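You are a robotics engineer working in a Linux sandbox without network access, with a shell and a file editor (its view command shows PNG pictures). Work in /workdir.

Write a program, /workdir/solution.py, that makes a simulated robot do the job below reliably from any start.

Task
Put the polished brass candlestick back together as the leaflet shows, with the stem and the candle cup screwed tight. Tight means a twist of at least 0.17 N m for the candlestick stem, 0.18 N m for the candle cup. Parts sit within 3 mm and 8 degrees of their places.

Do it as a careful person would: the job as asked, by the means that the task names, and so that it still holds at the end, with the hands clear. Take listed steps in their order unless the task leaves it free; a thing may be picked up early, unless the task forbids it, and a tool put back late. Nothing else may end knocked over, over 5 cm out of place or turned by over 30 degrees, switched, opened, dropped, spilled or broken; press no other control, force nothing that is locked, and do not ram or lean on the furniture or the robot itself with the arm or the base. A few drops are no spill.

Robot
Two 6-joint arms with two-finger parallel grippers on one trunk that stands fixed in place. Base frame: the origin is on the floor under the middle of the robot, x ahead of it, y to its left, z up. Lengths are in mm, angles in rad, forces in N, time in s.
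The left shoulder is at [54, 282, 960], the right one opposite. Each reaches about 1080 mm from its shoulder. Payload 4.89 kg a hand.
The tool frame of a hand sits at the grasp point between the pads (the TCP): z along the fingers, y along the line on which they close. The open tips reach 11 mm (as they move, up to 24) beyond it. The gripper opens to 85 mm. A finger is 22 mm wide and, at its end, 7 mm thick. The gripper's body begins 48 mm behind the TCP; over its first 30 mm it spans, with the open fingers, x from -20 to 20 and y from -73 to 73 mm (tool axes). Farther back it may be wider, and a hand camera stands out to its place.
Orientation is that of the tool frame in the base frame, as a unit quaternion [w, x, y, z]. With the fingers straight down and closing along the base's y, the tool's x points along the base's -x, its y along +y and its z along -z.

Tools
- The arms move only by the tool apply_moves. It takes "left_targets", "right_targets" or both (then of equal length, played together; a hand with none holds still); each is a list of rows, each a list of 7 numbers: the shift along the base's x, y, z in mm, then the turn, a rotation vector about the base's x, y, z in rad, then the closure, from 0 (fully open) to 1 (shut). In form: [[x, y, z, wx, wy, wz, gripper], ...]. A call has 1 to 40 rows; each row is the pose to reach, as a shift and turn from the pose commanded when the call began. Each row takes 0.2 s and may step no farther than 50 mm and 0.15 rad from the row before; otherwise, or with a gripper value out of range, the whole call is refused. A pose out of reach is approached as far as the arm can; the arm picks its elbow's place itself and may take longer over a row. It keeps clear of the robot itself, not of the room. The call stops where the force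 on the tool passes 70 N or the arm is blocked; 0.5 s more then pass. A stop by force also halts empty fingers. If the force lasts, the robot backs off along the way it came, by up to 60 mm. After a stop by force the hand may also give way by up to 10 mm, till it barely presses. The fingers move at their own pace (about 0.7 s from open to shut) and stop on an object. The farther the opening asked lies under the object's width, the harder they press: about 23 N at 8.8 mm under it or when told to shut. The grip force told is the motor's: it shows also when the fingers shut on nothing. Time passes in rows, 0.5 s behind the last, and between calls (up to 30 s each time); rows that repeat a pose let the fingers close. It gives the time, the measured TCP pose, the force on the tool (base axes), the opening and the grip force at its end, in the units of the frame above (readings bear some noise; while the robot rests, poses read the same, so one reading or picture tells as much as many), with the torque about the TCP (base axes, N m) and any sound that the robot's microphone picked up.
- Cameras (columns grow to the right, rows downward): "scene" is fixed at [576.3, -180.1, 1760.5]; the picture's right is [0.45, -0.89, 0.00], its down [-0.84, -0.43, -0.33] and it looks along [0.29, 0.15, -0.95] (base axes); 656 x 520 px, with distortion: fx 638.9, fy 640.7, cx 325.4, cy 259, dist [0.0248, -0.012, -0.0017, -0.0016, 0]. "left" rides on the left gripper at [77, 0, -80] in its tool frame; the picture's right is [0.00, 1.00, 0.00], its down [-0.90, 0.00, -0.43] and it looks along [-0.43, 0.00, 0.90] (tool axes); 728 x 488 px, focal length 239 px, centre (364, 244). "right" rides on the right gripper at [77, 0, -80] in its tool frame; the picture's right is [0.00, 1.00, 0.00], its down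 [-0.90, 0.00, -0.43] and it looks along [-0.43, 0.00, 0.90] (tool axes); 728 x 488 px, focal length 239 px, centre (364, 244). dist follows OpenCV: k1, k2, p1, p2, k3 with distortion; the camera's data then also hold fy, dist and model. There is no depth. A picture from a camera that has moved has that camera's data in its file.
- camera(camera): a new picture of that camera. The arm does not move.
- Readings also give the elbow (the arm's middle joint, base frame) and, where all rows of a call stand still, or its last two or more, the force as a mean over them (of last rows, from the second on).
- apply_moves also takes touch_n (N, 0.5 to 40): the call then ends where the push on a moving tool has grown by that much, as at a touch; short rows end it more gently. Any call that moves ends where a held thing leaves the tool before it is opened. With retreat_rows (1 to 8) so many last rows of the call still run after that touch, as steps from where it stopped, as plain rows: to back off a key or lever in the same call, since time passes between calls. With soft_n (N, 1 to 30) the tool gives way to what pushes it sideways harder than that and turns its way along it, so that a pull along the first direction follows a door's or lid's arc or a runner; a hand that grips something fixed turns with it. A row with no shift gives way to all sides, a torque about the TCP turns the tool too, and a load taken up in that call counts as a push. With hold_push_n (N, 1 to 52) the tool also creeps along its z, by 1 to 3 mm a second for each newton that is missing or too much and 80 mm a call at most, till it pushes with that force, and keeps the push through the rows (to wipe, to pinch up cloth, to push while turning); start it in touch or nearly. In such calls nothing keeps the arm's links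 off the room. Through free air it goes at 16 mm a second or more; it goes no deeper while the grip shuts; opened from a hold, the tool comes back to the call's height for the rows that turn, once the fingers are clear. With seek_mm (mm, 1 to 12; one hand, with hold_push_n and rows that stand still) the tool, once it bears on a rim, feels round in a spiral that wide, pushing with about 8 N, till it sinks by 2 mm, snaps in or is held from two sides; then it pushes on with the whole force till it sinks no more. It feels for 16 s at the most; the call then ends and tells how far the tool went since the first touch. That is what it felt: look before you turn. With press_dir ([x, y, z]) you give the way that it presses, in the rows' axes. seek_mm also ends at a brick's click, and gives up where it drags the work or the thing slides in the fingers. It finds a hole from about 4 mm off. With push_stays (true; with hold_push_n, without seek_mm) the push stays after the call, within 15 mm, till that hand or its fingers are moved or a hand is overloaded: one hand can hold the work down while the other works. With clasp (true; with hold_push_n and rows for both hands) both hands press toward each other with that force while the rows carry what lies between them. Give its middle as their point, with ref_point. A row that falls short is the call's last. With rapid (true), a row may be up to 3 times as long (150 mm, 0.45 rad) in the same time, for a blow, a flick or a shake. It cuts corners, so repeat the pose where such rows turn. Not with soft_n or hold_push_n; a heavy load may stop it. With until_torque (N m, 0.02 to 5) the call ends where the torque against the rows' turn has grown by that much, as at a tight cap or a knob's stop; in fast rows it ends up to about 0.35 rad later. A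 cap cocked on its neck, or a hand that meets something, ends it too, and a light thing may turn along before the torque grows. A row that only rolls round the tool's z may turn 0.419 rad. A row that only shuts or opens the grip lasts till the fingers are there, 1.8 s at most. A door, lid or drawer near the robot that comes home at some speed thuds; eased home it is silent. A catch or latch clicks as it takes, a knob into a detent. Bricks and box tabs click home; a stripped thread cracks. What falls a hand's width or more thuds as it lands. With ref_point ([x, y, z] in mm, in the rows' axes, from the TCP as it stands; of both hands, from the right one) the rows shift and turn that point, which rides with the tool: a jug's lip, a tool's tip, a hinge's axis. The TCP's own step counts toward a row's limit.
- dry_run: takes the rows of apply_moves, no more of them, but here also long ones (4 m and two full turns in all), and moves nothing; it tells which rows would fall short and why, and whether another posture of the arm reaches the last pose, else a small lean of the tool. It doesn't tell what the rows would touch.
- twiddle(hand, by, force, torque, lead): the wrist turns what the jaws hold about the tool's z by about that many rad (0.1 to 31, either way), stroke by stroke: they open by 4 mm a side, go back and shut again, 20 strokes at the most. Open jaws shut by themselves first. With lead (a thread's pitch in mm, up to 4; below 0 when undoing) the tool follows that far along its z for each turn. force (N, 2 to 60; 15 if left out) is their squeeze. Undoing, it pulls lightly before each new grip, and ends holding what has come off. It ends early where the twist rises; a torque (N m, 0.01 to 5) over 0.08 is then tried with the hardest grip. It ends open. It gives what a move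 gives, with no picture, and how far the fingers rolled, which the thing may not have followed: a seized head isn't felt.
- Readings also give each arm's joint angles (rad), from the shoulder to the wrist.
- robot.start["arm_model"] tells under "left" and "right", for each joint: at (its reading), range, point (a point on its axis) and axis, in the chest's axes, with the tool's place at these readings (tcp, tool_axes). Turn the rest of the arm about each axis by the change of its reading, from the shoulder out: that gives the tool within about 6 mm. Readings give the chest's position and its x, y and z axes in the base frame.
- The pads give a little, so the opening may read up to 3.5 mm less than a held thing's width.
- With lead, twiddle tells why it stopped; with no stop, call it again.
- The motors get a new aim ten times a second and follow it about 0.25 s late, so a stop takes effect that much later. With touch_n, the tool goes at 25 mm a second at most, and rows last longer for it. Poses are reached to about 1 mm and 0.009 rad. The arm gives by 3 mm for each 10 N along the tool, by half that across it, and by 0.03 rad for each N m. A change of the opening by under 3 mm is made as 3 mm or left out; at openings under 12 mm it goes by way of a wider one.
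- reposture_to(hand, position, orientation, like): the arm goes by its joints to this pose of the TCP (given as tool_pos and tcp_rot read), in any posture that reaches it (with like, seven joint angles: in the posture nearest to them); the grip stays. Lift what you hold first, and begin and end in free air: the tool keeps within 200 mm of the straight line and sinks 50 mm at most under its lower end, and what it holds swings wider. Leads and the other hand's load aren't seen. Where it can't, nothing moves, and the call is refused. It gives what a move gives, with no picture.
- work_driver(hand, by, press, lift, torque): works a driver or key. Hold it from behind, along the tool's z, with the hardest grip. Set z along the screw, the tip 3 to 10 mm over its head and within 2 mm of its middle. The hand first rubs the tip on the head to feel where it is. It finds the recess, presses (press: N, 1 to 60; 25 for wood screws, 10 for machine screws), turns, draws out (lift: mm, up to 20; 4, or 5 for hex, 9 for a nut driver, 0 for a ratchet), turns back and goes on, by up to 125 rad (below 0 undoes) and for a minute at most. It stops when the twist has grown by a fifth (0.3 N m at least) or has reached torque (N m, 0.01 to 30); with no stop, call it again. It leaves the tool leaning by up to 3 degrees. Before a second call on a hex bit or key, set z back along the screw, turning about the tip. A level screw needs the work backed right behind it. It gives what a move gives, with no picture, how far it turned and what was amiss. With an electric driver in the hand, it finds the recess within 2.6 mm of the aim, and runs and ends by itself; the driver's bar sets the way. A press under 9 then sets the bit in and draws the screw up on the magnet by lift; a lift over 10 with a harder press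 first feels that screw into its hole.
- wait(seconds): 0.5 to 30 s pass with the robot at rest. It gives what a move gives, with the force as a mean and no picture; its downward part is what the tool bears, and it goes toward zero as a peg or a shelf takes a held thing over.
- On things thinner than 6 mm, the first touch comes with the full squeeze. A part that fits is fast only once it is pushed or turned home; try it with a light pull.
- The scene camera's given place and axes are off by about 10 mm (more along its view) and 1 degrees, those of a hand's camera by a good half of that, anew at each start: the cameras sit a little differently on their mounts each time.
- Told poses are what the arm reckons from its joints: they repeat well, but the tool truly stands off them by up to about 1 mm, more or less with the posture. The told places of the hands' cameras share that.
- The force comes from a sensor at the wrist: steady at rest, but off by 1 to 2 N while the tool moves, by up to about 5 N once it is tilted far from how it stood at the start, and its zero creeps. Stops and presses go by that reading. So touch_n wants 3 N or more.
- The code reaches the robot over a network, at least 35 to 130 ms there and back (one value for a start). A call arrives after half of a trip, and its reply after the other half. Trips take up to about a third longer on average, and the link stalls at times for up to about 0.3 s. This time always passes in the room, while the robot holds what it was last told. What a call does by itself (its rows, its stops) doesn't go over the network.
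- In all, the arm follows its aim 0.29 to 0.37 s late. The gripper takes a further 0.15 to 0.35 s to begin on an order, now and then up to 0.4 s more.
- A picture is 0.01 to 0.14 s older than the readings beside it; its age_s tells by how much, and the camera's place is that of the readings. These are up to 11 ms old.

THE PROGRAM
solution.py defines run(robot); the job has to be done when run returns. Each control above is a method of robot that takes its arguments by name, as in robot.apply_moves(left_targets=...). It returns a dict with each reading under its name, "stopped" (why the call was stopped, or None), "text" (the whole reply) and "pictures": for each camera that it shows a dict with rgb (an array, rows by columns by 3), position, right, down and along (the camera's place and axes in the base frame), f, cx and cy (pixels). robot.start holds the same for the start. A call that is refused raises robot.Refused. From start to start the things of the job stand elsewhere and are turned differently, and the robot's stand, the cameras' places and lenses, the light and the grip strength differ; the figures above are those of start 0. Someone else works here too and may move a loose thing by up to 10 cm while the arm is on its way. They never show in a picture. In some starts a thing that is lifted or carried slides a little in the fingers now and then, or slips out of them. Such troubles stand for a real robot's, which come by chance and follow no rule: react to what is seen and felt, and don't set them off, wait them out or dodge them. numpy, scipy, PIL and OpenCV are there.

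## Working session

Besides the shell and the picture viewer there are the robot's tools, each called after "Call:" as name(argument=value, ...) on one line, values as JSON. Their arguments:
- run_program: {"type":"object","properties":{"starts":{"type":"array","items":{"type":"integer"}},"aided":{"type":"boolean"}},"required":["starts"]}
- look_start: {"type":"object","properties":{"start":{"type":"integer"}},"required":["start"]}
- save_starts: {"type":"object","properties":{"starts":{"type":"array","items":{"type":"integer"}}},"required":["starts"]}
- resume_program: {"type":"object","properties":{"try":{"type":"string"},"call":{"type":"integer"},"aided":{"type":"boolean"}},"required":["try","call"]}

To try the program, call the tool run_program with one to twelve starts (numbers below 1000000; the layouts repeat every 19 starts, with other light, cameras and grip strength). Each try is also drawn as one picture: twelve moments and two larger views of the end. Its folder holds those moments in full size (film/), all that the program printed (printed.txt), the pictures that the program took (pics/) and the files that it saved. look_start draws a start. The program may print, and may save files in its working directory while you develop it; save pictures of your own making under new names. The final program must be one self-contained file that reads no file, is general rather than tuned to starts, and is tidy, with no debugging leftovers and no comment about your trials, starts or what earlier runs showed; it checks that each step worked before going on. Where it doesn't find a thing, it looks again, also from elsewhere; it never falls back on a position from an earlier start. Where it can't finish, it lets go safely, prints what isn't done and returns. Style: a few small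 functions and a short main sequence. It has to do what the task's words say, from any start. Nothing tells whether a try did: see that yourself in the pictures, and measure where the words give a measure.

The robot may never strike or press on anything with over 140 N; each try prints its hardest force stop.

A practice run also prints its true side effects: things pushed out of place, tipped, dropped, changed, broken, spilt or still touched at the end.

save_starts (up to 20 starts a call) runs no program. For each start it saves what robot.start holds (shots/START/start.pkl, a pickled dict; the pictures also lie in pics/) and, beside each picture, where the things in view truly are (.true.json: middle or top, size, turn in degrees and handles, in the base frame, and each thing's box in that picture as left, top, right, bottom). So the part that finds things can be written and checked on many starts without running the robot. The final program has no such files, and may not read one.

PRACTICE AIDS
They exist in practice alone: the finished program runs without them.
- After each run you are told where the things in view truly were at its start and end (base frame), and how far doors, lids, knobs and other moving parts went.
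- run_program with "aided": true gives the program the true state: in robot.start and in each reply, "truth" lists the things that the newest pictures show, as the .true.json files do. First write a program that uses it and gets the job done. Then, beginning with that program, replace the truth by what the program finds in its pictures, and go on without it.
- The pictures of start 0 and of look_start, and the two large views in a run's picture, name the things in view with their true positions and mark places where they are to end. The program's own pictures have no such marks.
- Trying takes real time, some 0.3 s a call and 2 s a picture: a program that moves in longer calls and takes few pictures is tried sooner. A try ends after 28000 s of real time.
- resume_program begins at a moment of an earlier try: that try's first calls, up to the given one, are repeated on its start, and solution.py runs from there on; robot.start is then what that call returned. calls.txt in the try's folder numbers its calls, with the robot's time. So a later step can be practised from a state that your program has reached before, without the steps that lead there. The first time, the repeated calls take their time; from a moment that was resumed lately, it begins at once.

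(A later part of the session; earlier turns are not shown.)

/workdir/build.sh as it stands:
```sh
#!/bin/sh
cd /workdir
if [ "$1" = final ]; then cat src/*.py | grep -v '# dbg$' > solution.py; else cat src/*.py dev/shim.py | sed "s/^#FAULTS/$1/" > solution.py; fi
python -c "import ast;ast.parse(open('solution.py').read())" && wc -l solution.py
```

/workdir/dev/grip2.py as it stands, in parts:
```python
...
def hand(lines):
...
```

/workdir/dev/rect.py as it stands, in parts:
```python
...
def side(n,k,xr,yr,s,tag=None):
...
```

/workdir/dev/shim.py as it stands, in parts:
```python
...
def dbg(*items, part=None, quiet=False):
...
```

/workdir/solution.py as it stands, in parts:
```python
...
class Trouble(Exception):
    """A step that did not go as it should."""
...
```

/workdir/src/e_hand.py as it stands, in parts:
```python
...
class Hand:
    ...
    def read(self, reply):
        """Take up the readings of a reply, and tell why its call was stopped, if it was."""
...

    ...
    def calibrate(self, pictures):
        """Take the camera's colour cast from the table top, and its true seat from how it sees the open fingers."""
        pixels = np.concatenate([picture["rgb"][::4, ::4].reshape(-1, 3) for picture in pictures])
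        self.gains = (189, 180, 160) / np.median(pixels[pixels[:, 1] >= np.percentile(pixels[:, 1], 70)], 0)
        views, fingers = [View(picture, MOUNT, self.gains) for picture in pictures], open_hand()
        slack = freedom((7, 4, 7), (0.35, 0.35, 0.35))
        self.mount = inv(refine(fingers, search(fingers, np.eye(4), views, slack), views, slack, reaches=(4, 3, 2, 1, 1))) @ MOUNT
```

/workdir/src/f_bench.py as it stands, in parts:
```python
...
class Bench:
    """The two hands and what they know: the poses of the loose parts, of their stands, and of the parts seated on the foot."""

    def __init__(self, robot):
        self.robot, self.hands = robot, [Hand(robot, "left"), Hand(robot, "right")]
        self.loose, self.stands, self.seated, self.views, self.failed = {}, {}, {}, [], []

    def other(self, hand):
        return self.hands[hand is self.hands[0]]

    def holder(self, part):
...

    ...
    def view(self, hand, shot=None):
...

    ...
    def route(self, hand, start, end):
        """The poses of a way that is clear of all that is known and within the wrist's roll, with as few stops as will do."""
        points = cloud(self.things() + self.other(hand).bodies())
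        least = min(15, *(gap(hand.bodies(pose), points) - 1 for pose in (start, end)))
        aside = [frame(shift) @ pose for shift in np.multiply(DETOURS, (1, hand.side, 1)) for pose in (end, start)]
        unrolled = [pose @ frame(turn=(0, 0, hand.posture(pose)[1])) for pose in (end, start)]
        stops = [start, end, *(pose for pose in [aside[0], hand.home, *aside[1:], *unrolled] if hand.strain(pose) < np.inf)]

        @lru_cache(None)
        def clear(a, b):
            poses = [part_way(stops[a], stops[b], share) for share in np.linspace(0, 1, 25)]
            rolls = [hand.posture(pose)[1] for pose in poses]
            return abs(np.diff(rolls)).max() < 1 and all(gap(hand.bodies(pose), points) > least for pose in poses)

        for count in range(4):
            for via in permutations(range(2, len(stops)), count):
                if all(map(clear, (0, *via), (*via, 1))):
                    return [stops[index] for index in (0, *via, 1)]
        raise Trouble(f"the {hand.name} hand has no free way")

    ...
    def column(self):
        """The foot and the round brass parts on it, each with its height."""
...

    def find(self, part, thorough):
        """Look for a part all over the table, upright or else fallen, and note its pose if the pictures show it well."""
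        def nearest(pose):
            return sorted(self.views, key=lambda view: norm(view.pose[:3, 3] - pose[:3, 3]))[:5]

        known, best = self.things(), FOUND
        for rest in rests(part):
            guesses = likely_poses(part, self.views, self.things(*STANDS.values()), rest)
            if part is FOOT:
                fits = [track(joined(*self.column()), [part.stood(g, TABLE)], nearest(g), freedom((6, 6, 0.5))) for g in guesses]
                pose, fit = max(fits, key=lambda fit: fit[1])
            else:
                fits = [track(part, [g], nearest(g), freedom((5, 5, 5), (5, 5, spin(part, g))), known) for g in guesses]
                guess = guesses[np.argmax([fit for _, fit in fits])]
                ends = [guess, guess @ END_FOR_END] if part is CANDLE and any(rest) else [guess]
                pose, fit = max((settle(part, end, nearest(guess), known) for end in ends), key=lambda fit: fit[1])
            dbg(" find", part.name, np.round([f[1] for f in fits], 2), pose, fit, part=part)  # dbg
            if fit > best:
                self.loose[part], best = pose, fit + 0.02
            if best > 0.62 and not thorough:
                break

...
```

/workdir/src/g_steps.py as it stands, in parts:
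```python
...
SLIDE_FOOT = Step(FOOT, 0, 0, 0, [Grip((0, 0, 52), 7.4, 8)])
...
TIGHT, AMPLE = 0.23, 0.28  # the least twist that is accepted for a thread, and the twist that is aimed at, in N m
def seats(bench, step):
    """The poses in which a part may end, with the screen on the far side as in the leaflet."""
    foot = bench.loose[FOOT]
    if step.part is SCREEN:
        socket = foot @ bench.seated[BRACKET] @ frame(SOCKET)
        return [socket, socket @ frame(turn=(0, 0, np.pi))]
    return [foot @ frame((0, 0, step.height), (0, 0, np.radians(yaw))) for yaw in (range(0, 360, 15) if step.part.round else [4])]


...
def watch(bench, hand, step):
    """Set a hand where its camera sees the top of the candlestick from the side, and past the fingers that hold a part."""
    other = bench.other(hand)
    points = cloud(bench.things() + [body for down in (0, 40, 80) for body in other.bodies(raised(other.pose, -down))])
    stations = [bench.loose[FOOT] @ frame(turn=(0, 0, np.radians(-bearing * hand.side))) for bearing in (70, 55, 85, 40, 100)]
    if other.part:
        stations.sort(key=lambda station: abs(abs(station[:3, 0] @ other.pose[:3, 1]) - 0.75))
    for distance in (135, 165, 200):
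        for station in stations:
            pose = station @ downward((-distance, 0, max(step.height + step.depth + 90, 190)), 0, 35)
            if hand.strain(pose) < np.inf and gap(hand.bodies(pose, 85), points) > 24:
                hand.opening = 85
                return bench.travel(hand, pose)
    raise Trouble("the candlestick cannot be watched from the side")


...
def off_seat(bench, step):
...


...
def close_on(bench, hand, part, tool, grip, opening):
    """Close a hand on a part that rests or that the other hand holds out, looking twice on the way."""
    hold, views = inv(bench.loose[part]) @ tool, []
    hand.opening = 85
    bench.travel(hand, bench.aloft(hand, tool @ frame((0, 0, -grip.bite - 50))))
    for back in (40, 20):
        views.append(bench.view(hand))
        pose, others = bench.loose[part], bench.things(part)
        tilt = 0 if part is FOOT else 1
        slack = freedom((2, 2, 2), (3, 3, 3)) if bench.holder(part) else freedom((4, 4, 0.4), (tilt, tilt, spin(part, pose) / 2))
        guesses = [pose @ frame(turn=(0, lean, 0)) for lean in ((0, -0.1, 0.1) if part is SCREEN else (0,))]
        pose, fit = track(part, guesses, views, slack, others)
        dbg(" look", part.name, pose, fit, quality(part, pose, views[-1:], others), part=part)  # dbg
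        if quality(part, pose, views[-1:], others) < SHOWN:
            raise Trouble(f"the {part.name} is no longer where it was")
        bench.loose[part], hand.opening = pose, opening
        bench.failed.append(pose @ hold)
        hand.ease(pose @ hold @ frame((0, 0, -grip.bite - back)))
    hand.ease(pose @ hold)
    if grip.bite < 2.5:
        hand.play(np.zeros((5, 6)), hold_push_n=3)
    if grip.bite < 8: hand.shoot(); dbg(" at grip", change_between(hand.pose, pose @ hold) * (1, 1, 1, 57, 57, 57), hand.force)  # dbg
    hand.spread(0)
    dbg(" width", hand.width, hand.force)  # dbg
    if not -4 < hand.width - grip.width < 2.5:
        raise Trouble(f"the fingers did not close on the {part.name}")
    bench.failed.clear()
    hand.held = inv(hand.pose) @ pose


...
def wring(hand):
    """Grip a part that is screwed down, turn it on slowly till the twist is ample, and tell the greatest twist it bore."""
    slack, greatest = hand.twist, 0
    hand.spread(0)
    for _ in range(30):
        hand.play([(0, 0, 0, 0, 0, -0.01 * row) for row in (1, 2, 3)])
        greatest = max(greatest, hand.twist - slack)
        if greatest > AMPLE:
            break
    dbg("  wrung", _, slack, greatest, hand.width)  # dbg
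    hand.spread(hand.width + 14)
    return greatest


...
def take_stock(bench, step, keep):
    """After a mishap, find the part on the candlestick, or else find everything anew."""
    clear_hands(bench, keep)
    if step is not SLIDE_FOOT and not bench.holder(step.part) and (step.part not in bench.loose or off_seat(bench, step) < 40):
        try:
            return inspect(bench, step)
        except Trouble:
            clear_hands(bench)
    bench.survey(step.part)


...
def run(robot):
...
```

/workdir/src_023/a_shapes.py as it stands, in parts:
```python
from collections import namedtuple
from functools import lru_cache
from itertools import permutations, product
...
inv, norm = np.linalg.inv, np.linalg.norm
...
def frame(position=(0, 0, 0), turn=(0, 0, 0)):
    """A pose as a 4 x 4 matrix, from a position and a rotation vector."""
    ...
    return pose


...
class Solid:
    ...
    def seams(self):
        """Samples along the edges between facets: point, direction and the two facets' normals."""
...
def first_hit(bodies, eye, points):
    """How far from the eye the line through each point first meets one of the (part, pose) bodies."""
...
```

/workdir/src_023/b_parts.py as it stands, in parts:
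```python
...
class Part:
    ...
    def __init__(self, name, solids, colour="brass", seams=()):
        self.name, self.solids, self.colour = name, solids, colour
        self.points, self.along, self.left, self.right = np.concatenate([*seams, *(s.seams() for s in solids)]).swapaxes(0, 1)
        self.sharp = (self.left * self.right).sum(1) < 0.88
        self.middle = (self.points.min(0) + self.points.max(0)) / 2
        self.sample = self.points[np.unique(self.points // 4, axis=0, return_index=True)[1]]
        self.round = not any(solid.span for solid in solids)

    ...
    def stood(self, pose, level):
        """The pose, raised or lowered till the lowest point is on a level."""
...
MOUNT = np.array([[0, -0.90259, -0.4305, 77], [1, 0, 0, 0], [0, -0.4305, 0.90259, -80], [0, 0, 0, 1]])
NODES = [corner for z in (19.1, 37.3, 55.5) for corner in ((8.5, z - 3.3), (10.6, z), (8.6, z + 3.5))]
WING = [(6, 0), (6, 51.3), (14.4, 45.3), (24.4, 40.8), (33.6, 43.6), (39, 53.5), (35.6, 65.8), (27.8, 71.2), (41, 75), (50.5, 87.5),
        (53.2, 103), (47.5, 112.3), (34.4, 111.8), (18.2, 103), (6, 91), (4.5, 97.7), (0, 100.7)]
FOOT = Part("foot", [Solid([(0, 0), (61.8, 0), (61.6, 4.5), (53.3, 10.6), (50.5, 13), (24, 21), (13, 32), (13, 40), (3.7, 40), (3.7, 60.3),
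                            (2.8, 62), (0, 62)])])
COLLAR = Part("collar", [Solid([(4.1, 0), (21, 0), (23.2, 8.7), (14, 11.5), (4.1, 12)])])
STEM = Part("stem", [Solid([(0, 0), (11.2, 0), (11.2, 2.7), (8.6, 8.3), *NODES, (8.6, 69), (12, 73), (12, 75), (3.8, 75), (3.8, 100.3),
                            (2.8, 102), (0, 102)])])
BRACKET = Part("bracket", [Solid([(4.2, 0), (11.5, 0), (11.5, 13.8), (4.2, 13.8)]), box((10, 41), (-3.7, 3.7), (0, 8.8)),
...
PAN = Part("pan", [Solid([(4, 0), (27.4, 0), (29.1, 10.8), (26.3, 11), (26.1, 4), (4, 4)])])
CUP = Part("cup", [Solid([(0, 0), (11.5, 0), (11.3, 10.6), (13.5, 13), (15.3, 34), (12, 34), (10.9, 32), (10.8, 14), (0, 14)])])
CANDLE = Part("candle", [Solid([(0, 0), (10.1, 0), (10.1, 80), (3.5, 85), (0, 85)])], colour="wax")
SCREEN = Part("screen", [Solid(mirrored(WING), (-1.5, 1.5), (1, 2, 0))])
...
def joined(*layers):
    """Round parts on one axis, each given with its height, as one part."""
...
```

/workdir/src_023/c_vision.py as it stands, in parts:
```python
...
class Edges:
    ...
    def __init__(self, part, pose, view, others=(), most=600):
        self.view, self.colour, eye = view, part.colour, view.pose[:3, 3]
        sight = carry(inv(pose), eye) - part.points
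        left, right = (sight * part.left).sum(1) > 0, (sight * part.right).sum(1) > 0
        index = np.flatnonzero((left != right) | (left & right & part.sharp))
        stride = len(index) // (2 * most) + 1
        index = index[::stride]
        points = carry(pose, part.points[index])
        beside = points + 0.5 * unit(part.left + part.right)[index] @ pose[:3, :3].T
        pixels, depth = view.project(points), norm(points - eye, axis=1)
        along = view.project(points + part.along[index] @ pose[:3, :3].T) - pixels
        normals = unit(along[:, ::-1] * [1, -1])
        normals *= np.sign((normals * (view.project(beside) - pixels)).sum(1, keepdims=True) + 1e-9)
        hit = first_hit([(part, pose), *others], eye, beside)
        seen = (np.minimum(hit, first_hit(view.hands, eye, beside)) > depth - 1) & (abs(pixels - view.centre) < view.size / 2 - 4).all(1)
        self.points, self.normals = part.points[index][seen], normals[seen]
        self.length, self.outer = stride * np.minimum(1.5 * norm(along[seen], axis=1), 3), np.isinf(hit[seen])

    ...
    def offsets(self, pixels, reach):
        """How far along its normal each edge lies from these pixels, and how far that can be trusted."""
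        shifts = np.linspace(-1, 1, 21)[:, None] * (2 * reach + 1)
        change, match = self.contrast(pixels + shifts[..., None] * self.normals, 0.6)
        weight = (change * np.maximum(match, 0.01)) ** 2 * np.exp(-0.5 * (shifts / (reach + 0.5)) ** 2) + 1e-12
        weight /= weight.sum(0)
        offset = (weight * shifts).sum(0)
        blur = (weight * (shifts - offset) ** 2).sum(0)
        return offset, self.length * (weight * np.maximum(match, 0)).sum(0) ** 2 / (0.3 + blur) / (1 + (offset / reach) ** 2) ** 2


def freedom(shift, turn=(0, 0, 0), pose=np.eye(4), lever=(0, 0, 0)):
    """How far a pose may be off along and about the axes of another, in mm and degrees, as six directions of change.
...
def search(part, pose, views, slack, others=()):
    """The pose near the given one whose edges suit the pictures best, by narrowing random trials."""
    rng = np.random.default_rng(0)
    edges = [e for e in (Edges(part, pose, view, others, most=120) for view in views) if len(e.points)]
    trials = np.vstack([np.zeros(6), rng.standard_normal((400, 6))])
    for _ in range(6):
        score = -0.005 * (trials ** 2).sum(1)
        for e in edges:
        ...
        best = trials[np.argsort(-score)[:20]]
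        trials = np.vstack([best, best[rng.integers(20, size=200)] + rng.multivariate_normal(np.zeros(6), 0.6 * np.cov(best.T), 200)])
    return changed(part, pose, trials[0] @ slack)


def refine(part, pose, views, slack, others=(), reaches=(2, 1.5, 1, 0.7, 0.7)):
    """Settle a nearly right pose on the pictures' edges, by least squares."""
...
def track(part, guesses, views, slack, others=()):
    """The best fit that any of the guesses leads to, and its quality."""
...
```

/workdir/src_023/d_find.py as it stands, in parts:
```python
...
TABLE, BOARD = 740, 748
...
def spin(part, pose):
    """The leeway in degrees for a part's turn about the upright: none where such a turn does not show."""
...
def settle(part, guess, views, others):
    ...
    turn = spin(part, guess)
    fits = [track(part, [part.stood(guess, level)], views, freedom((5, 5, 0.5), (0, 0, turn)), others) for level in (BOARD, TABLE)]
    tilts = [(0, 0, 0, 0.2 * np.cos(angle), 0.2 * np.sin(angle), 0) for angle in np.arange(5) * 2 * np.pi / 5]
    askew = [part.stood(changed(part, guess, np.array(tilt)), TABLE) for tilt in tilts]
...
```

```bash
cd /workdir; cp -r src src_024; python - <<'E'
def sub(f,a,b):
    f='src/'+f; s=open(f).read(); assert s.count(a)==1,(f,a,s.count(a)); open(f,'w').write(s.replace(a,b))
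sub('a_shapes.py','from collections import namedtuple\n','''"""Assemble the brass butterfly candlestick: collar, stem, bracket, drip pan, cup, candle and screen.

The parts are found by fitting their shapes to the hand cameras' pictures. One hand places a part while the other
watches from the side. The main sequence is run(), at the end. Lengths are in mm, poses are 4 x 4 matrices.
"""
from collections import namedtuple
''')
sub('b_parts.py','''        self.points, self.along, self.left, self.right = np.concatenate([*seams, *(s.seams() for s in solids)]).swapaxes(0, 1)
''','''        seams = np.concatenate([*seams, *(solid.seams() for solid in solids)])
        self.points, self.along, self.left, self.right = seams.swapaxes(0, 1)
''')
sub('b_parts.py','''(27.8, 71.2), (41, 75), (50.5, 87.5),
        (53.2, 103),''','''(27.8, 71.2), (41, 75),
        (50.5, 87.5), (53.2, 103),''')
sub('b_parts.py','''(13, 40), (3.7, 40), (3.7, 60.3),
                            (2.8, 62),''','''(13, 40),
                            (3.7, 40), (3.7, 60.3), (2.8, 62),''')
sub('b_parts.py','''(12, 75), (3.8, 75), (3.8, 100.3),
                            (2.8, 102),''','''(12, 75),
                            (3.8, 75), (3.8, 100.3), (2.8, 102),''')
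sub('b_parts.py','''(12, 34), (10.9, 32), (10.8, 14), (0, 14)])])''','''(12, 34), (10.9, 32),
                          (10.8, 14), (0, 14)])])''')
sub('c_vision.py','''        seen = (np.minimum(hit, first_hit(view.hands, eye, beside)) > depth - 1) & (abs(pixels - view.centre) < view.size / 2 - 4).all(1)
''','''        seen = np.minimum(hit, first_hit(view.hands, eye, beside)) > depth - 1
        seen &= (abs(pixels - view.centre) < view.size / 2 - 4).all(1)
''')
sub('c_vision.py','''        return offset, self.length * (weight * np.maximum(match, 0)).sum(0) ** 2 / (0.3 + blur) / (1 + (offset / reach) ** 2) ** 2
''','''        strength = (weight * np.maximum(match, 0)).sum(0)
        return offset, self.length * strength ** 2 / (0.3 + blur) / (1 + (offset / reach) ** 2) ** 2
''')
sub('c_vision.py','''        trials = np.vstack([best, best[rng.integers(20, size=200)] + rng.multivariate_normal(np.zeros(6), 0.6 * np.cov(best.T), 200)])
''','''        parents = best[rng.integers(20, size=200)]
        trials = np.vstack([best, parents + rng.multivariate_normal(np.zeros(6), 0.6 * np.cov(best.T), 200)])
''')
sub('d_find.py','''    fits = [track(part, [part.stood(guess, level)], views, freedom((5, 5, 0.5), (0, 0, turn)), others) for level in (BOARD, TABLE)]
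''','''    flat = freedom((5, 5, 0.5), (0, 0, turn))
    fits = [track(part, [part.stood(guess, level)], views, flat, others) for level in (BOARD, TABLE)]
''')
sub('e_hand.py','''        self.mount = inv(refine(fingers, search(fingers, np.eye(4), views, slack), views, slack, reaches=(4, 3, 2, 1, 1))) @ MOUNT
''','''        rough = search(fingers, np.eye(4), views, slack)
        self.mount = inv(refine(fingers, rough, views, slack, reaches=(4, 3, 2, 1, 1))) @ MOUNT
''')
sub('f_bench.py','the poses of the loose parts, of their stands, and of the parts seated on the foot.','the poses of the loose parts, their stands and the parts seated on the foot.')
sub('f_bench.py',"The poses of a way that is clear of all that is known and within the wrist's roll, with as few stops as will do.","The poses of a way clear of all that is known and within the wrist's roll, with as few stops as will do.")
sub('f_bench.py','''                fits = [track(joined(*self.column()), [part.stood(g, TABLE)], nearest(g), freedom((6, 6, 0.5))) for g in guesses]
''','''                whole = joined(*self.column())
                fits = [track(whole, [part.stood(g, TABLE)], nearest(g), freedom((6, 6, 0.5))) for g in guesses]
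''')
sub('g_steps.py','''    return [foot @ frame((0, 0, step.height), (0, 0, np.radians(yaw))) for yaw in (range(0, 360, 15) if step.part.round else [4])]
''','''    yaws = range(0, 360, 15) if step.part.round else [4]
    return [foot @ frame((0, 0, step.height), (0, 0, np.radians(yaw))) for yaw in yaws]
''')
sub('g_steps.py','''    stations = [bench.loose[FOOT] @ frame(turn=(0, 0, np.radians(-bearing * hand.side))) for bearing in (70, 55, 85, 40, 100)]
''','''    bearings = -hand.side * np.radians([70, 55, 85, 40, 100])
    stations = [bench.loose[FOOT] @ frame(turn=(0, 0, bearing)) for bearing in bearings]
''')
sub('g_steps.py','''        slack = freedom((2, 2, 2), (3, 3, 3)) if bench.holder(part) else freedom((4, 4, 0.4), (tilt, tilt, spin(part, pose) / 2))
''','''        at_rest = freedom((4, 4, 0.4), (tilt, tilt, spin(part, pose) / 2))
        slack = freedom((2, 2, 2), (3, 3, 3)) if bench.holder(part) else at_rest
''')
sub('g_steps.py','''    if step is not SLIDE_FOOT and not bench.holder(step.part) and (step.part not in bench.loose or off_seat(bench, step) < 40):
''','''    released = step is not SLIDE_FOOT and not bench.holder(step.part)
    if released and (step.part not in bench.loose or off_seat(bench, step) < 40):
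''')
E
./build.sh; cp solution.py tmp/dev_solution.py; ./build.sh final; grep -n "#" solution.py | grep -v -- "-----"; sed -n '/^def close_on/,/^def take(/p;/^def lower/,/^def assemble/p' solution.py
```

```text
1245 solution.py
1137 solution.py
553:FOUND, SHOWN = 0.48, 0.42  # the fit that a part needs to be found anywhere, and to be seen where it is expected
556:END_FOR_END = frame((0, 0, 80), (np.pi, 0, 0))  # a lying candle looks much the same either way round
692:# A grip: the point between the pads, the part's width there, how far the tips reach past the point,
693:# the tool's possible yaws, and what it costs beside the others.
695:# A step: the part, its height over the table when seated, how far it slides on, how much of that is thread, and its grips.
706:# Grips for parts that have fallen over, which leave room for the other hand to take them by their tops.
713:TIGHT, AMPLE = 0.23, 0.28  # the least twist that is accepted for a thread, and the twist that is aimed at, in N m
def close_on(bench, hand, part, tool, grip, opening):
    """Close a hand on a part that rests or that the other hand holds out, looking twice on the way."""
    hold, views = inv(bench.loose[part]) @ tool, []
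    hand.opening = 85
    bench.travel(hand, bench.aloft(hand, tool @ frame((0, 0, -grip.bite - 50))))
    for back in (40, 20):
        views.append(bench.view(hand))
        pose, others = bench.loose[part], bench.things(part)
        tilt = 0 if part is FOOT else 1
        at_rest = freedom((4, 4, 0.4), (tilt, tilt, spin(part, pose) / 2))
        slack = freedom((2, 2, 2), (3, 3, 3)) if bench.holder(part) else at_rest
        guesses = [pose @ frame(turn=(0, lean, 0)) for lean in ((0, -0.1, 0.1) if part is SCREEN else (0,))]
        pose, fit = track(part, guesses, views, slack, others)
        if quality(part, pose, views[-1:], others) < SHOWN:
            raise Trouble(f"the {part.name} is no longer where it was")
        bench.loose[part], hand.opening = pose, opening
        bench.failed.append(pose @ hold)
        hand.ease(pose @ hold @ frame((0, 0, -grip.bite - back)))
    hand.ease(pose @ hold)
    if grip.bite < 2.5:
        hand.play(np.zeros((5, 6)), hold_push_n=3)
    hand.spread(0)
    if not -4 < hand.width - grip.width < 2.5:
        raise Trouble(f"the fingers did not close on the {part.name}")
    bench.failed.clear()
    hand.held = inv(hand.pose) @ pose


def take(bench, step):
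def lower(hand, seat):
    """Lower the held part till it bears, feeling round for the way on if it stands on a rim, and tell how high it stays."""
    hand.bring(raised(seat, -3), step=2, touch_n=5)
    if hand.over(seat) > 8:
        hand.play(np.zeros((3, 6)), hold_push_n=6, seek_mm=2.5, press_dir=[0, 0, -1])
    return hand.over(seat)


def put_on(bench, hand, step):
    """Line the held part up over its seat, lower it till it rests there, and let go."""
    seat = best_seat(bench, hand, step, hand.held, hand.width)[1]
    if seat is None:
        raise Trouble(f"the {step.part.name} cannot be brought over its seat")
    bench.travel(hand, raised(seat, step.depth + HOVER) @ inv(hand.held))
    watch(bench, bench.other(hand), step)
    for _ in range(4):
        for height in (15, 4):
            measure_held(bench, hand)
            seat = nearest_seat(bench, step, hand.pose @ hand.held)
            hand.bring(raised(seat, step.depth + height), step=12)
        if lower(hand, raised(seat, step.thread)) < 2.5:
            return let_go(hand, step.part)
        hand.move(raised(hand.pose, step.depth + 25 - hand.over(seat)), step=10)
    raise Trouble(f"the {step.part.name} does not go on")


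def wring(hand):
    """Grip a part that is screwed down, turn it on slowly till the twist is ample, and tell the greatest twist it bore."""
    slack, greatest = hand.twist, 0
    hand.spread(0)
    for _ in range(30):
        hand.play([(0, 0, 0, 0, 0, -0.01 * row) for row in (1, 2, 3)])
        greatest = max(greatest, hand.twist - slack)
        if greatest > AMPLE:
            break
    hand.spread(hand.width + 14)
    return greatest


def tighten(bench, step):
    """Screw a part that stands on its thread down, and then tight."""
    grip, pose = step.grips[0], bench.loose[step.part]
    place = (*bench.loose[FOOT][:2, 3], pose[2, 3] + grip.point[2] - grip.bite + tip_of(grip.width))
    hand = max(bench.hands, key=lambda hand: hand.posture(downward(place))[0])
    tool = downward(place, -23 * hand.side)
    bench.travel(bench.other(hand), bench.other(hand).home)
    hand.opening = grip.width + 20
    bench.travel(hand, raised(tool, step.part.top(pose) + 45 - place[2]))
    hand.ease(tool)
    for _ in range(3):
        stopped = hand.read(bench.robot.twiddle(hand=hand.name, by=18, force=15, torque=TIGHT, lead=1.25))
        if stopped:
            break
    hand.move(frame(hand.pose[:3, 3], turn_of(tool)))
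    twist = wring(hand)
    hand.back_off(step.part.top(pose) + 20)
    if twist < TIGHT:
        raise Trouble(f"the {step.part.name} bore a twist of only {twist:.2f} N m")


def assemble(bench, step):
```

```bash
cd /workdir; python - <<'E'
def sub(f,a,b):
    f='src/'+f; s=open(f).read(); assert s.count(a)==1,(f,a,s.count(a)); open(f,'w').write(s.replace(a,b))
sub('g_steps.py','''    if twist < TIGHT:
        raise Trouble(f"the {step.part.name} bore a twist of only {twist:.2f} N m")
''','''    print(f"{step.part.name}: bears a twist of {twist:.2f} N m")
    if twist < TIGHT:
        raise Trouble(f"the {step.part.name} is not yet tight")
''')
sub('g_steps.py','''        stopped = hand.read(bench.robot.twiddle(hand=hand.name, by=18, force=15, torque=TIGHT, lead=1.25))
        dbg("  twiddle", stopped, hand.pose, hand.force, hand.width)  # dbg
        if stopped:
            break
''','''        if hand.read(bench.robot.twiddle(hand=hand.name, by=18, force=15, torque=TIGHT, lead=1.25)):
            break
    dbg("  twiddle", _, hand.pose, hand.force, hand.width)  # dbg
''')
sub('g_steps.py','''    slack, greatest = hand.twist, 0
''','''    idle, greatest = hand.twist, 0
''')
sub('g_steps.py','hand.twist - slack)','hand.twist - idle)')
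sub('g_steps.py','_, slack, greatest','_, idle, greatest')
E
./build.sh final; md5sum solution.py
```

```text
1137 solution.py
fffdfdbd403c30c6c333522b50e07be2  solution.py
```

Call:
run_program(starts=[41,42,43,44,45,46,47,48,49,50,51,52])

```text
start 41: the program ran to its end; ended at 688 s after 249 calls; force stops 0; side effects: none; picture: runs/025_start41/film.png
truly, at the start (base frame, mm): candlestick foot middle [839.0, 88.0, 771.0], turned 141.0 degrees; lotus collar middle [784.0, 504.0, 754.0], turned -140.0 degrees; screen bracket middle [820.0, -341.0, 760.0], turned 110.0 degrees; drip pan middle [655.0, 262.0, 751.0], turned -30.0 degrees; altar candle middle [874.0, 298.0, 790.0], turned -98.0 degrees; butterfly screen middle [850.0, -249.0, 804.0], turned -79.0 degrees; candlestick stem middle [890.0, 406.0, 799.0], turned -98.0 degrees; candle cup middle [731.0, -374.0, 765.0], turned 166.0 degrees; first candlestick board middle [825.0, 376.0, 750.0], turned -98.0 degrees; second candlestick board middle [795.0, -260.0, 753.0], turned -79.0 degrees
truly, at the end (base frame, mm): candlestick foot middle [742.0, 27.0, 771.0], turned 129.0 degrees; lotus collar middle [742.0, 26.0, 786.0], turned -150.0 degrees; screen bracket middle [761.0, 23.0, 879.0], turned -99.0 degrees; drip pan middle [742.0, 26.0, 886.0], turned -43.0 degrees; altar candle middle [741.0, 27.0, 942.0], turned -100.0 degrees; butterfly screen middle [787.0, 19.0, 927.0], turned -99.0 degrees; candlestick stem middle [742.0, 27.0, 843.0], turned -135.0 degrees; candle cup middle [742.0, 27.0, 902.0], turned 138.0 degrees; second candlestick board middle [796.0, -259.0, 753.0], turned -79.0 degrees; first candlestick board middle [825.0, 376.0, 750.0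], turned -98.0 degrees
stem: bears a twist of 0.33 N m
cup: bears a twist of 0.31 N m

start 42: the program ran to its end; ended at 719 s after 254 calls; force stops 0; side effects: none; picture: runs/025_start42/film.png
truly, at the start (base frame, mm): candlestick foot middle [809.0, -100.0, 771.0], turned -55.0 degrees; lotus collar middle [948.0, 46.0, 754.0], turned 11.0 degrees; screen bracket middle [763.0, -400.0, 760.0], turned 177.0 degrees; drip pan middle [723.0, 147.0, 753.0], turned 163.0 degrees; altar candle middle [901.0, 105.0, 790.0], turned -85.0 degrees; butterfly screen middle [853.0, -445.0, 804.0], turned -94.0 degrees; candlestick stem middle [891.0, 214.0, 799.0], turned -85.0 degrees; candle cup middle [863.0, -538.0, 765.0], turned 25.0 degrees; second candlestick board middle [796.0, -441.0, 753.0], turned -94.0 degrees; first candlestick board middle [835.0, 169.0, 750.0], turned -85.0 degrees
truly, at the end (base frame, mm): candlestick foot middle [759.0, -65.0, 771.0], turned -67.0 degrees; lotus collar middle [760.0, -65.0, 786.0], turned -31.0 degrees; screen bracket middle [778.0, -67.0, 879.0], turned -95.0 degrees; drip pan middle [760.0, -65.0, 886.0], turned 154.0 degrees; altar candle middle [758.0, -65.0, 942.0], turned -85.0 degrees; butterfly screen middle [804.0, -69.0, 927.0], turned -95.0 degrees; candlestick stem middle [759.0, -65.0, 843.0], turned -112.0 degrees; candle cup middle [759.0, -65.0, 902.0], turned -62.0 degrees; second candlestick board middle [796.0, -441.0, 753.0], turned -94.0 degrees; first candlestick board middle [835.0, 169.0, 750.0], turned -85.0 degrees
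stem: bears a twist of 0.30 N m
cup: bears a twist of 0.30 N m

start 43: the program ran to its end; ended at 691 s after 247 calls; force stops 0; side effects: none; picture: runs/025_start43/film.png
truly, at the start (base frame, mm): candlestick foot middle [730.0, -111.0, 771.0], turned -14.0 degrees; lotus collar middle [848.0, 320.0, 754.0], turned 27.0 degrees; screen bracket middle [642.0, -408.0, 760.0], turned 73.0 degrees; drip pan middle [717.0, 268.0, 753.0], turned -114.0 degrees; altar candle middle [777.0, 161.0, 790.0], turned -97.0 degrees; butterfly screen middle [728.0, -407.0, 804.0], turned -85.0 degrees; candlestick stem middle [790.0, 270.0, 799.0], turned -97.0 degrees; candle cup middle [634.0, -470.0, 765.0], turned -174.0 degrees; second candlestick board middle [672.0, -411.0, 753.0], turned -85.0 degrees
truly, at the end (base frame, mm): candlestick foot middle [731.0, -112.0, 771.0], turned -13.0 degrees; lotus collar middle [731.0, -112.0, 786.0], turned 11.0 degrees; screen bracket middle [750.0, -112.0, 879.0], turned -91.0 degrees; drip pan middle [730.0, -112.0, 886.0], turned -121.0 degrees; altar candle middle [730.0, -112.0, 942.0], turned -97.0 degrees; butterfly screen middle [778.0, -113.0, 927.0], turned -91.0 degrees; candlestick stem middle [731.0, -112.0, 843.0], turned -115.0 degrees; candle cup middle [731.0, -112.0, 902.0], turned 174.0 degrees; second candlestick board middle [670.0, -411.0, 753.0], turned -85.0 degrees; first candlestick board middle [725.0, 237.0, 750.0], turned -97.0 degrees
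stem: bears a twist of 0.33 N m
cup: bears a twist of 0.30 N m

start 44: the program ran to its end; ended at 664 s after 237 calls; force stops 0; side effects: none; picture: runs/025_start44/film.png
truly, at the start (base frame, mm): candlestick foot middle [717.0, -35.0, 771.0], turned 28.0 degrees; lotus collar middle [761.0, 343.0, 754.0], turned 98.0 degrees; screen bracket middle [656.0, -441.0, 760.0], turned 30.0 degrees; drip pan middle [552.0, 186.0, 753.0], turned -24.0 degrees; altar candle middle [743.0, 165.0, 790.0], turned -92.0 degrees; butterfly screen middle [708.0, -415.0, 804.0], turned -84.0 degrees; candlestick stem middle [746.0, 275.0, 799.0], turned -92.0 degrees; candle cup middle [689.0, -529.0, 765.0], turned 29.0 degrees; first candlestick board middle [685.0, 237.0, 750.0], turned -92.0 degrees; second candlestick board middle [652.0, -422.0, 753.0], turned -84.0 degrees
truly, at the end (base frame, mm): candlestick foot middle [716.0, -36.0, 771.0], turned 27.0 degrees; lotus collar middle [717.0, -36.0, 786.0], turned 145.0 degrees; screen bracket middle [735.0, -35.0, 879.0], turned -88.0 degrees; drip pan middle [717.0, -36.0, 886.0], turned -32.0 degrees; altar candle middle [716.0, -35.0, 942.0], turned -93.0 degrees; butterfly screen middle [761.0, -35.0, 927.0], turned -89.0 degrees; candlestick stem middle [716.0, -36.0, 843.0], turned -108.0 degrees; candle cup middle [716.0, -36.0, 902.0], turned 19.0 degrees; second candlestick board middle [652.0, -422.0, 753.0], turned -84.0 degrees; first candlestick board middle [685.0, 237.0, 750.0], turned -92.0 degrees
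stem: bears a twist of 0.42 N m
cup: bears a twist of 0.29 N m

start 45: the program ran to its end; ended at 961 s after 361 calls; force stops 0; side effects: none; picture: runs/025_start45/film.png
truly, at the start (base frame, mm): candlestick foot middle [874.0, -193.0, 771.0], turned 117.0 degrees; lotus collar middle [760.0, 106.0, 754.0], turned 132.0 degrees; screen bracket middle [770.0, -422.0, 760.0], turned -2.0 degrees; drip pan middle [788.0, 280.0, 753.0], turned 134.0 degrees; altar candle middle [869.0, 137.0, 790.0], turned -96.0 degrees; butterfly screen middle [832.0, -448.0, 804.0], turned -84.0 degrees; candlestick stem middle [880.0, 247.0, 799.0], turned -96.0 degrees; candle cup middle [719.0, -554.0, 765.0], turned 166.0 degrees; second candlestick board middle [776.0, -454.0, 753.0], turned -84.0 degrees; first candlestick board middle [816.0, 213.0, 750.0], turned -96.0 degrees
truly, at the end (base frame, mm): candlestick foot middle [746.0, -84.0, 771.0], turned 113.0 degrees; lotus collar middle [747.0, -84.0, 786.0], turned 134.0 degrees; screen bracket middle [765.0, -86.0, 879.0], turned -96.0 degrees; drip pan middle [747.0, -84.0, 886.0], turned 118.0 degrees; altar candle middle [746.0, -83.0, 942.0], turned -89.0 degrees; butterfly screen middle [791.0, -88.0, 927.0], turned -96.0 degrees; candlestick stem middle [746.0, -84.0, 843.0], turned -111.0 degrees; candle cup middle [746.0, -84.0, 902.0], turned 140.0 degrees; second candlestick board middle [776.0, -454.0, 753.0], turned -84.0 degrees; first candlestick board middle [816.0, 213.0, 750.0], turned -96.0 degrees
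stem: bears a twist of 0.34 N m
bracket: the bracket is no longer where it was
pan: the left hand stopped in row 5 (left hand): the held thing left the tool; the commanded pose is now the measured one
pan: the left hand stopped in row 6 (left hand): the held thing left the tool; the commanded pose is now the measured one
cup: bears a twist of 0.34 N m

start 46: the program ran to its end; ended at 669 s after 239 calls; force stops 0; side effects: none; picture: runs/025_start46/film.png
truly, at the start (base frame, mm): candlestick foot middle [680.0, -22.0, 771.0], turned 157.0 degrees; lotus collar middle [829.0, 301.0, 754.0], turned 28.0 degrees; screen bracket middle [666.0, -397.0, 760.0], turned -142.0 degrees; drip pan middle [585.0, 195.0, 753.0], turned 91.0 degrees; altar candle middle [771.0, 179.0, 790.0], turned -91.0 degrees; butterfly screen middle [753.0, -280.0, 804.0], turned -94.0 degrees; candlestick stem middle [773.0, 289.0, 799.0], turned -91.0 degrees; candle cup middle [701.0, -271.0, 765.0], turned -108.0 degrees; first candlestick board middle [713.0, 250.0, 750.0], turned -91.0 degrees; second candlestick board middle [697.0, -276.0, 753.0], turned -94.0 degrees
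truly, at the end (base frame, mm): candlestick foot middle [679.0, -22.0, 771.0], turned 148.0 degrees; lotus collar middle [679.0, -23.0, 786.0], turned 140.0 degrees; screen bracket middle [698.0, -26.0, 879.0], turned -99.0 degrees; drip pan middle [679.0, -23.0, 886.0], turned 78.0 degrees; altar candle middle [679.0, -23.0, 942.0], turned -92.0 degrees; butterfly screen middle [723.0, -30.0, 927.0], turned -100.0 degrees; candlestick stem middle [679.0, -22.0, 843.0], turned -125.0 degrees; candle cup middle [679.0, -22.0, 902.0], turned -106.0 degrees; second candlestick board middle [694.0, -275.0, 753.0], turned -94.0 degrees; first candlestick board middle [713.0, 250.0, 750.0], turned -91.0 degrees
truly, parts that move: white cake box inner wall turns from 90 (shut) to 0 (open) degrees: 0 at the start, 0 to 0 on the way, 0 at the end
stem: bears a twist of 0.35 N m
cup: bears a twist of 0.31 N m

start 47: the program ran to its end; ended at 726 s after 255 calls; force stops 0; side effects: none; picture: runs/025_start47/film.png
truly, at the start (base frame, mm): candlestick foot middle [848.0, 105.0, 771.0], turned 14.0 degrees; lotus collar middle [694.0, 477.0, 754.0], turned 16.0 degrees; screen bracket middle [730.0, -175.0, 760.0], turned -90.0 degrees; drip pan middle [664.0, 384.0, 753.0], turned -136.0 degrees; altar candle middle [865.0, 292.0, 790.0], turned -91.0 degrees; butterfly screen middle [857.0, -245.0, 804.0], turned -90.0 degrees; candlestick stem middle [866.0, 402.0, 799.0], turned -91.0 degrees; candle cup middle [722.0, -249.0, 765.0], turned 142.0 degrees; first candlestick board middle [805.0, 362.0, 750.0], turned -91.0 degrees; second candlestick board middle [800.0, -245.0, 753.0], turned -90.0 degrees
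truly, at the end (base frame, mm): candlestick foot middle [739.0, 27.0, 771.0], turned 9.0 degrees; lotus collar middle [740.0, 28.0, 786.0], turned 7.0 degrees; screen bracket middle [759.0, 28.0, 879.0], turned -89.0 degrees; drip pan middle [739.0, 26.0, 886.0], turned -140.0 degrees; altar candle middle [739.0, 27.0, 942.0], turned -89.0 degrees; butterfly screen middle [785.0, 28.0, 927.0], turned -89.0 degrees; candlestick stem middle [739.0, 27.0, 843.0], turned -109.0 degrees; candle cup middle [739.0, 27.0, 902.0], turned 75.0 degrees; first candlestick board middle [805.0, 362.0, 750.0], turned -91.0 degrees; second candlestick board middle [800.0, -245.0, 753.0], turned -90.0 degrees
stem: bears a twist of 0.40 N m
cup: bears a twist of 0.30 N m

start 48: the program ran to its end; ended at 754 s after 277 calls; force stops 0; side effects: none; picture: runs/025_start48/film.png
truly, at the start (base frame, mm): candlestick foot middle [670.0, -32.0, 771.0], turned 161.0 degrees; lotus collar middle [629.0, 398.0, 754.0], turned 91.0 degrees; screen bracket middle [693.0, -430.0, 760.0], turned -128.0 degrees; drip pan middle [644.0, 138.0, 752.0], turned 85.0 degrees; altar candle middle [765.0, 184.0, 790.0], turned -102.0 degrees; butterfly screen middle [743.0, -344.0, 804.0], turned -85.0 degrees; candlestick stem middle [787.0, 292.0, 799.0], turned -102.0 degrees; candle cup middle [654.0, -328.0, 765.0], turned -105.0 degrees; first candlestick board middle [721.0, 265.0, 750.0], turned -102.0 degrees; second candlestick board middle [687.0, -350.0, 753.0], turned -85.0 degrees
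truly, at the end (base frame, mm): candlestick foot middle [670.0, -32.0, 771.0], turned 161.0 degrees; lotus collar middle [671.0, -32.0, 786.0], turned 41.0 degrees; screen bracket middle [690.0, -35.0, 879.0], turned -100.0 degrees; drip pan middle [671.0, -32.0, 886.0], turned 130.0 degrees; altar candle middle [671.0, -32.0, 942.0], turned -103.0 degrees; butterfly screen middle [717.0, -40.0, 927.0], turned -100.0 degrees; candlestick stem middle [670.0, -32.0, 843.0], turned -124.0 degrees; candle cup middle [670.0, -32.0, 902.0], turned -135.0 degrees; second candlestick board middle [687.0, -350.0, 753.0], turned -85.0 degrees; first candlestick board middle [721.0, 265.0, 750.0], turned -102.0 degrees
collar: the collar is no longer where it was
stem: bears a twist of 0.29 N m
cup: bears a twist of 0.33 N m

start 49: the program ran to its end; ended at 720 s after 260 calls; force stops 0; side effects: none; picture: runs/025_start49/film.png
truly, at the start (base frame, mm): candlestick foot middle [775.0, 29.0, 771.0], turned -154.0 degrees; lotus collar middle [846.0, 339.0, 754.0], turned -166.0 degrees; screen bracket middle [637.0, -364.0, 760.0], turned -155.0 degrees; drip pan middle [676.0, 407.0, 753.0], turned -25.0 degrees; altar candle middle [797.0, 251.0, 790.0], turned -85.0 degrees; butterfly screen middle [748.0, -298.0, 804.0], turned -95.0 degrees; candlestick stem middle [788.0, 361.0, 799.0], turned -85.0 degrees; candle cup middle [706.0, -345.0, 765.0], turned 17.0 degrees; first candlestick board middle [732.0, 316.0, 750.0], turned -85.0 degrees; second candlestick board middle [692.0, -292.0, 753.0], turned -95.0 degrees; candlestick leaflet middle [1011.0, 123.0, 873.0], turned -87.0 degrees
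truly, at the end (base frame, mm): candlestick foot middle [750.0, 15.0, 771.0], turned -154.0 degrees; lotus collar middle [750.0, 15.0, 786.0], turned -150.0 degrees; screen bracket middle [769.0, 14.0, 879.0], turned -91.0 degrees; drip pan middle [750.0, 14.0, 886.0], turned -33.0 degrees; altar candle middle [750.0, 15.0, 942.0], turned -86.0 degrees; butterfly screen middle [796.0, 14.0, 927.0], turned -91.0 degrees; candlestick stem middle [750.0, 15.0, 843.0], turned -96.0 degrees; candle cup middle [750.0, 15.0, 902.0], turned -5.0 degrees; second candlestick board middle [692.0, -292.0, 753.0], turned -95.0 degrees; first candlestick board middle [732.0, 316.0, 750.0], turned -85.0 degrees
stem: bears a twist of 0.32 N m
cup: bears a twist of 0.32 N m

start 50: the program ran to its end; ended at 714 s after 250 calls; force stops 0; side effects: none; picture: runs/025_start50/film.png
truly, at the start (base frame, mm): candlestick foot middle [811.0, -67.0, 771.0], turned 146.0 degrees; lotus collar middle [692.0, 250.0, 754.0], turned 151.0 degrees; screen bracket middle [675.0, -386.0, 760.0], turned -100.0 degrees; drip pan middle [808.0, 353.0, 753.0], turned 47.0 degrees; altar candle middle [808.0, 155.0, 790.0], turned -95.0 degrees; butterfly screen middle [804.0, -357.0, 804.0], turned -99.0 degrees; candlestick stem middle [818.0, 264.0, 799.0], turned -95.0 degrees; candle cup middle [721.0, -326.0, 765.0], turned -150.0 degrees; first candlestick board middle [755.0, 230.0, 750.0], turned -95.0 degrees; second candlestick board middle [748.0, -348.0, 753.0], turned -99.0 degrees
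truly, at the end (base frame, mm): candlestick foot middle [773.0, -44.0, 771.0], turned 132.0 degrees; lotus collar middle [774.0, -44.0, 786.0], turned 146.0 degrees; screen bracket middle [792.0, -47.0, 879.0], turned -99.0 degrees; drip pan middle [774.0, -44.0, 886.0], turned 35.0 degrees; altar candle middle [773.0, -44.0, 942.0], turned -95.0 degrees; butterfly screen middle [819.0, -51.0, 927.0], turned -100.0 degrees; candlestick stem middle [773.0, -44.0, 843.0], turned -114.0 degrees; candle cup middle [773.0, -44.0, 902.0], turned -174.0 degrees; second candlestick board middle [747.0, -348.0, 753.0], turned -99.0 degrees; first candlestick board middle [755.0, 230.0, 750.0], turned -95.0 degrees
stem: bears a twist of 0.33 N m
cup: bears a twist of 0.29 N m

start 51: the program ran to its end; ended at 760 s after 272 calls; force stops 0; side effects: none; picture: runs/025_start51/film.png
truly, at the start (base frame, mm): candlestick foot middle [744.0, -35.0, 771.0], turned 120.0 degrees; lotus collar middle [695.0, 342.0, 754.0], turned -122.0 degrees; screen bracket middle [638.0, -297.0, 760.0], turned -77.0 degrees; drip pan middle [613.0, 348.0, 753.0], turned 105.0 degrees; altar candle middle [778.0, 206.0, 790.0], turned -84.0 degrees; butterfly screen middle [751.0, -335.0, 804.0], turned -90.0 degrees; candlestick stem middle [767.0, 315.0, 799.0], turned -84.0 degrees; candle cup middle [703.0, -357.0, 765.0], turned -84.0 degrees; first candlestick board middle [711.0, 269.0, 750.0], turned -84.0 degrees; second candlestick board middle [694.0, -335.0, 753.0], turned -90.0 degrees
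truly, at the end (base frame, mm): candlestick foot middle [744.0, -35.0, 771.0], turned 120.0 degrees; lotus collar middle [745.0, -36.0, 786.0], turned -169.0 degrees; screen bracket middle [763.0, -36.0, 879.0], turned -92.0 degrees; drip pan middle [744.0, -36.0, 886.0], turned 98.0 degrees; altar candle middle [743.0, -35.0, 942.0], turned -84.0 degrees; butterfly screen middle [789.0, -37.0, 927.0], turned -93.0 degrees; candlestick stem middle [744.0, -35.0, 843.0], turned -105.0 degrees; candle cup middle [744.0, -35.0, 902.0], turned -78.0 degrees; second candlestick board middle [694.0, -335.0, 753.0], turned -90.0 degrees; first candlestick board middle [711.0, 269.0, 750.0], turned -84.0 degrees
collar: the collar is no longer where it was
stem: bears a twist of 0.36 N m
cup: bears a twist of 0.37 N m

start 52: the program ran to its end; ended at 700 s after 250 calls; force stops 0; side effects: none; picture: runs/025_start52/film.png
truly, at the start (base frame, mm): candlestick foot middle [808.0, -106.0, 771.0], turned 173.0 degrees; lotus collar middle [879.0, 114.0, 754.0], turned -115.0 degrees; screen bracket middle [677.0, -358.0, 760.0], turned 29.0 degrees; drip pan middle [692.0, 261.0, 753.0], turned -26.0 degrees; altar candle middle [808.0, 81.0, 790.0], turned -99.0 degrees; butterfly screen middle [805.0, -380.0, 804.0], turned -77.0 degrees; candlestick stem middle [825.0, 190.0, 799.0], turned -99.0 degrees; candle cup middle [726.0, -465.0, 765.0], turned 90.0 degrees; second candlestick board middle [750.0, -393.0, 753.0], turned -77.0 degrees; first candlestick board middle [760.0, 159.0, 750.0], turned -99.0 degrees
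truly, at the end (base frame, mm): candlestick foot middle [758.0, -66.0, 771.0], turned 165.0 degrees; lotus collar middle [758.0, -66.0, 786.0], turned -130.0 degrees; screen bracket middle [777.0, -68.0, 879.0], turned -95.0 degrees; drip pan middle [758.0, -67.0, 886.0], turned -38.0 degrees; altar candle middle [758.0, -67.0, 942.0], turned -99.0 degrees; butterfly screen middle [805.0, -70.0, 927.0], turned -95.0 degrees; candlestick stem middle [758.0, -66.0, 843.0], turned -111.0 degrees; candle cup middle [758.0, -66.0, 902.0], turned 78.0 degrees; second candlestick board middle [749.0, -393.0, 753.0], turned -77.0 degrees; first candlestick board middle [760.0, 159.0, 750.0], turned -99.0 degrees
stem: bears a twist of 0.32 N m
cup: bears a twist of 0.34 N m
```

View /workdir/runs/025_start45/film.png

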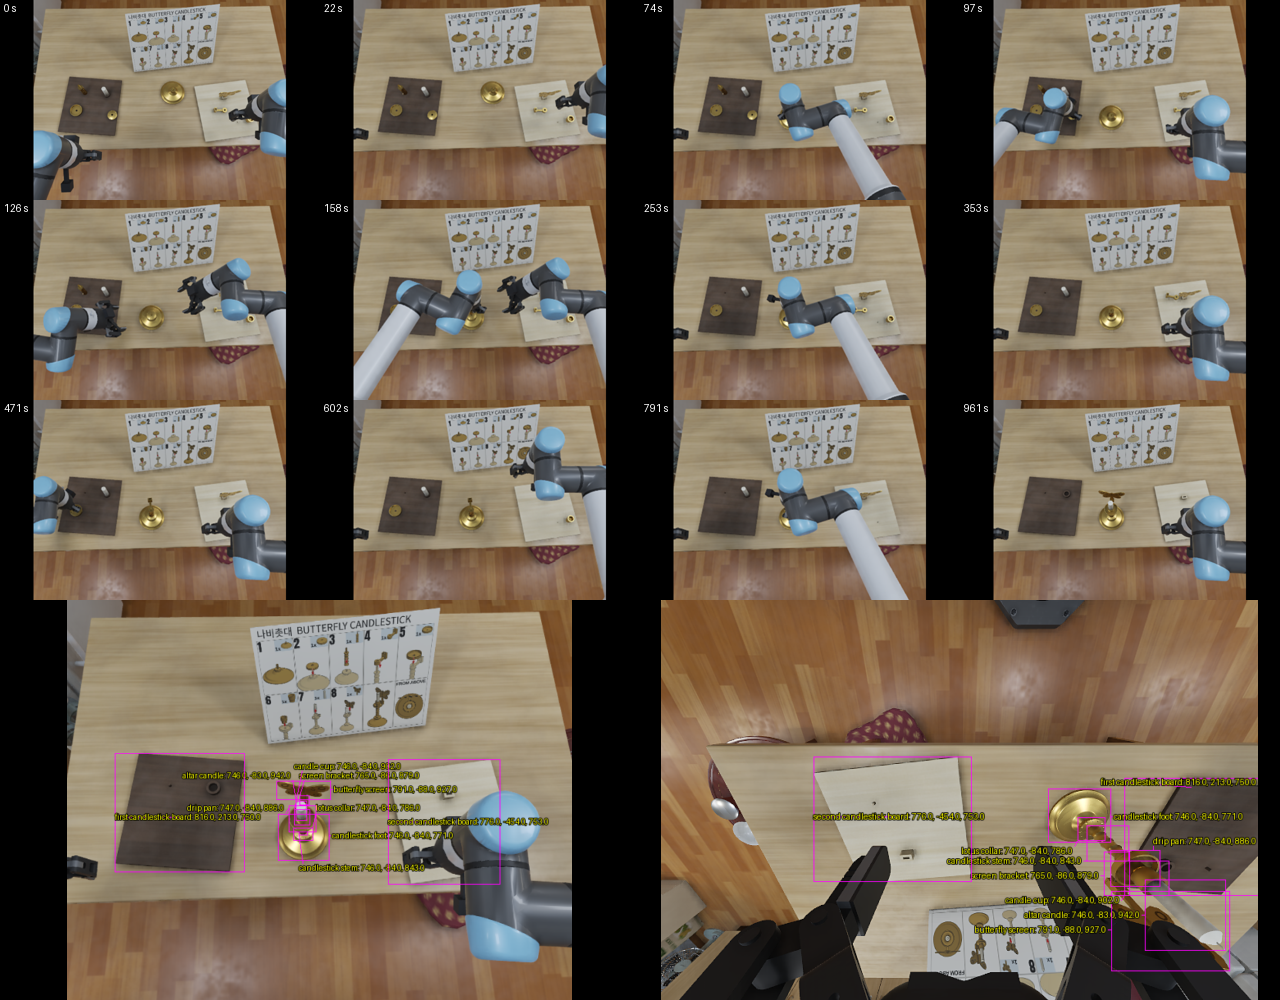

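```bash
cd /workdir; md5sum solution.py runs/025_start45/solution.py; grep -c -E "dbg|truth|pickle|open\(" solution.py; ls runs/025_start45 runs/025_start45/pics | head -14
```

```text
fffdfdbd403c30c6c333522b50e07be2  solution.py
fffdfdbd403c30c6c333522b50e07be2  runs/025_start45/solution.py
0
runs/025_start45:
calls.txt
film
film.png
pics
printed.txt
solution.py

runs/025_start45/pics:
000_left.json
000_left.png
000_right.json
000_right.png
000_scene.json
```

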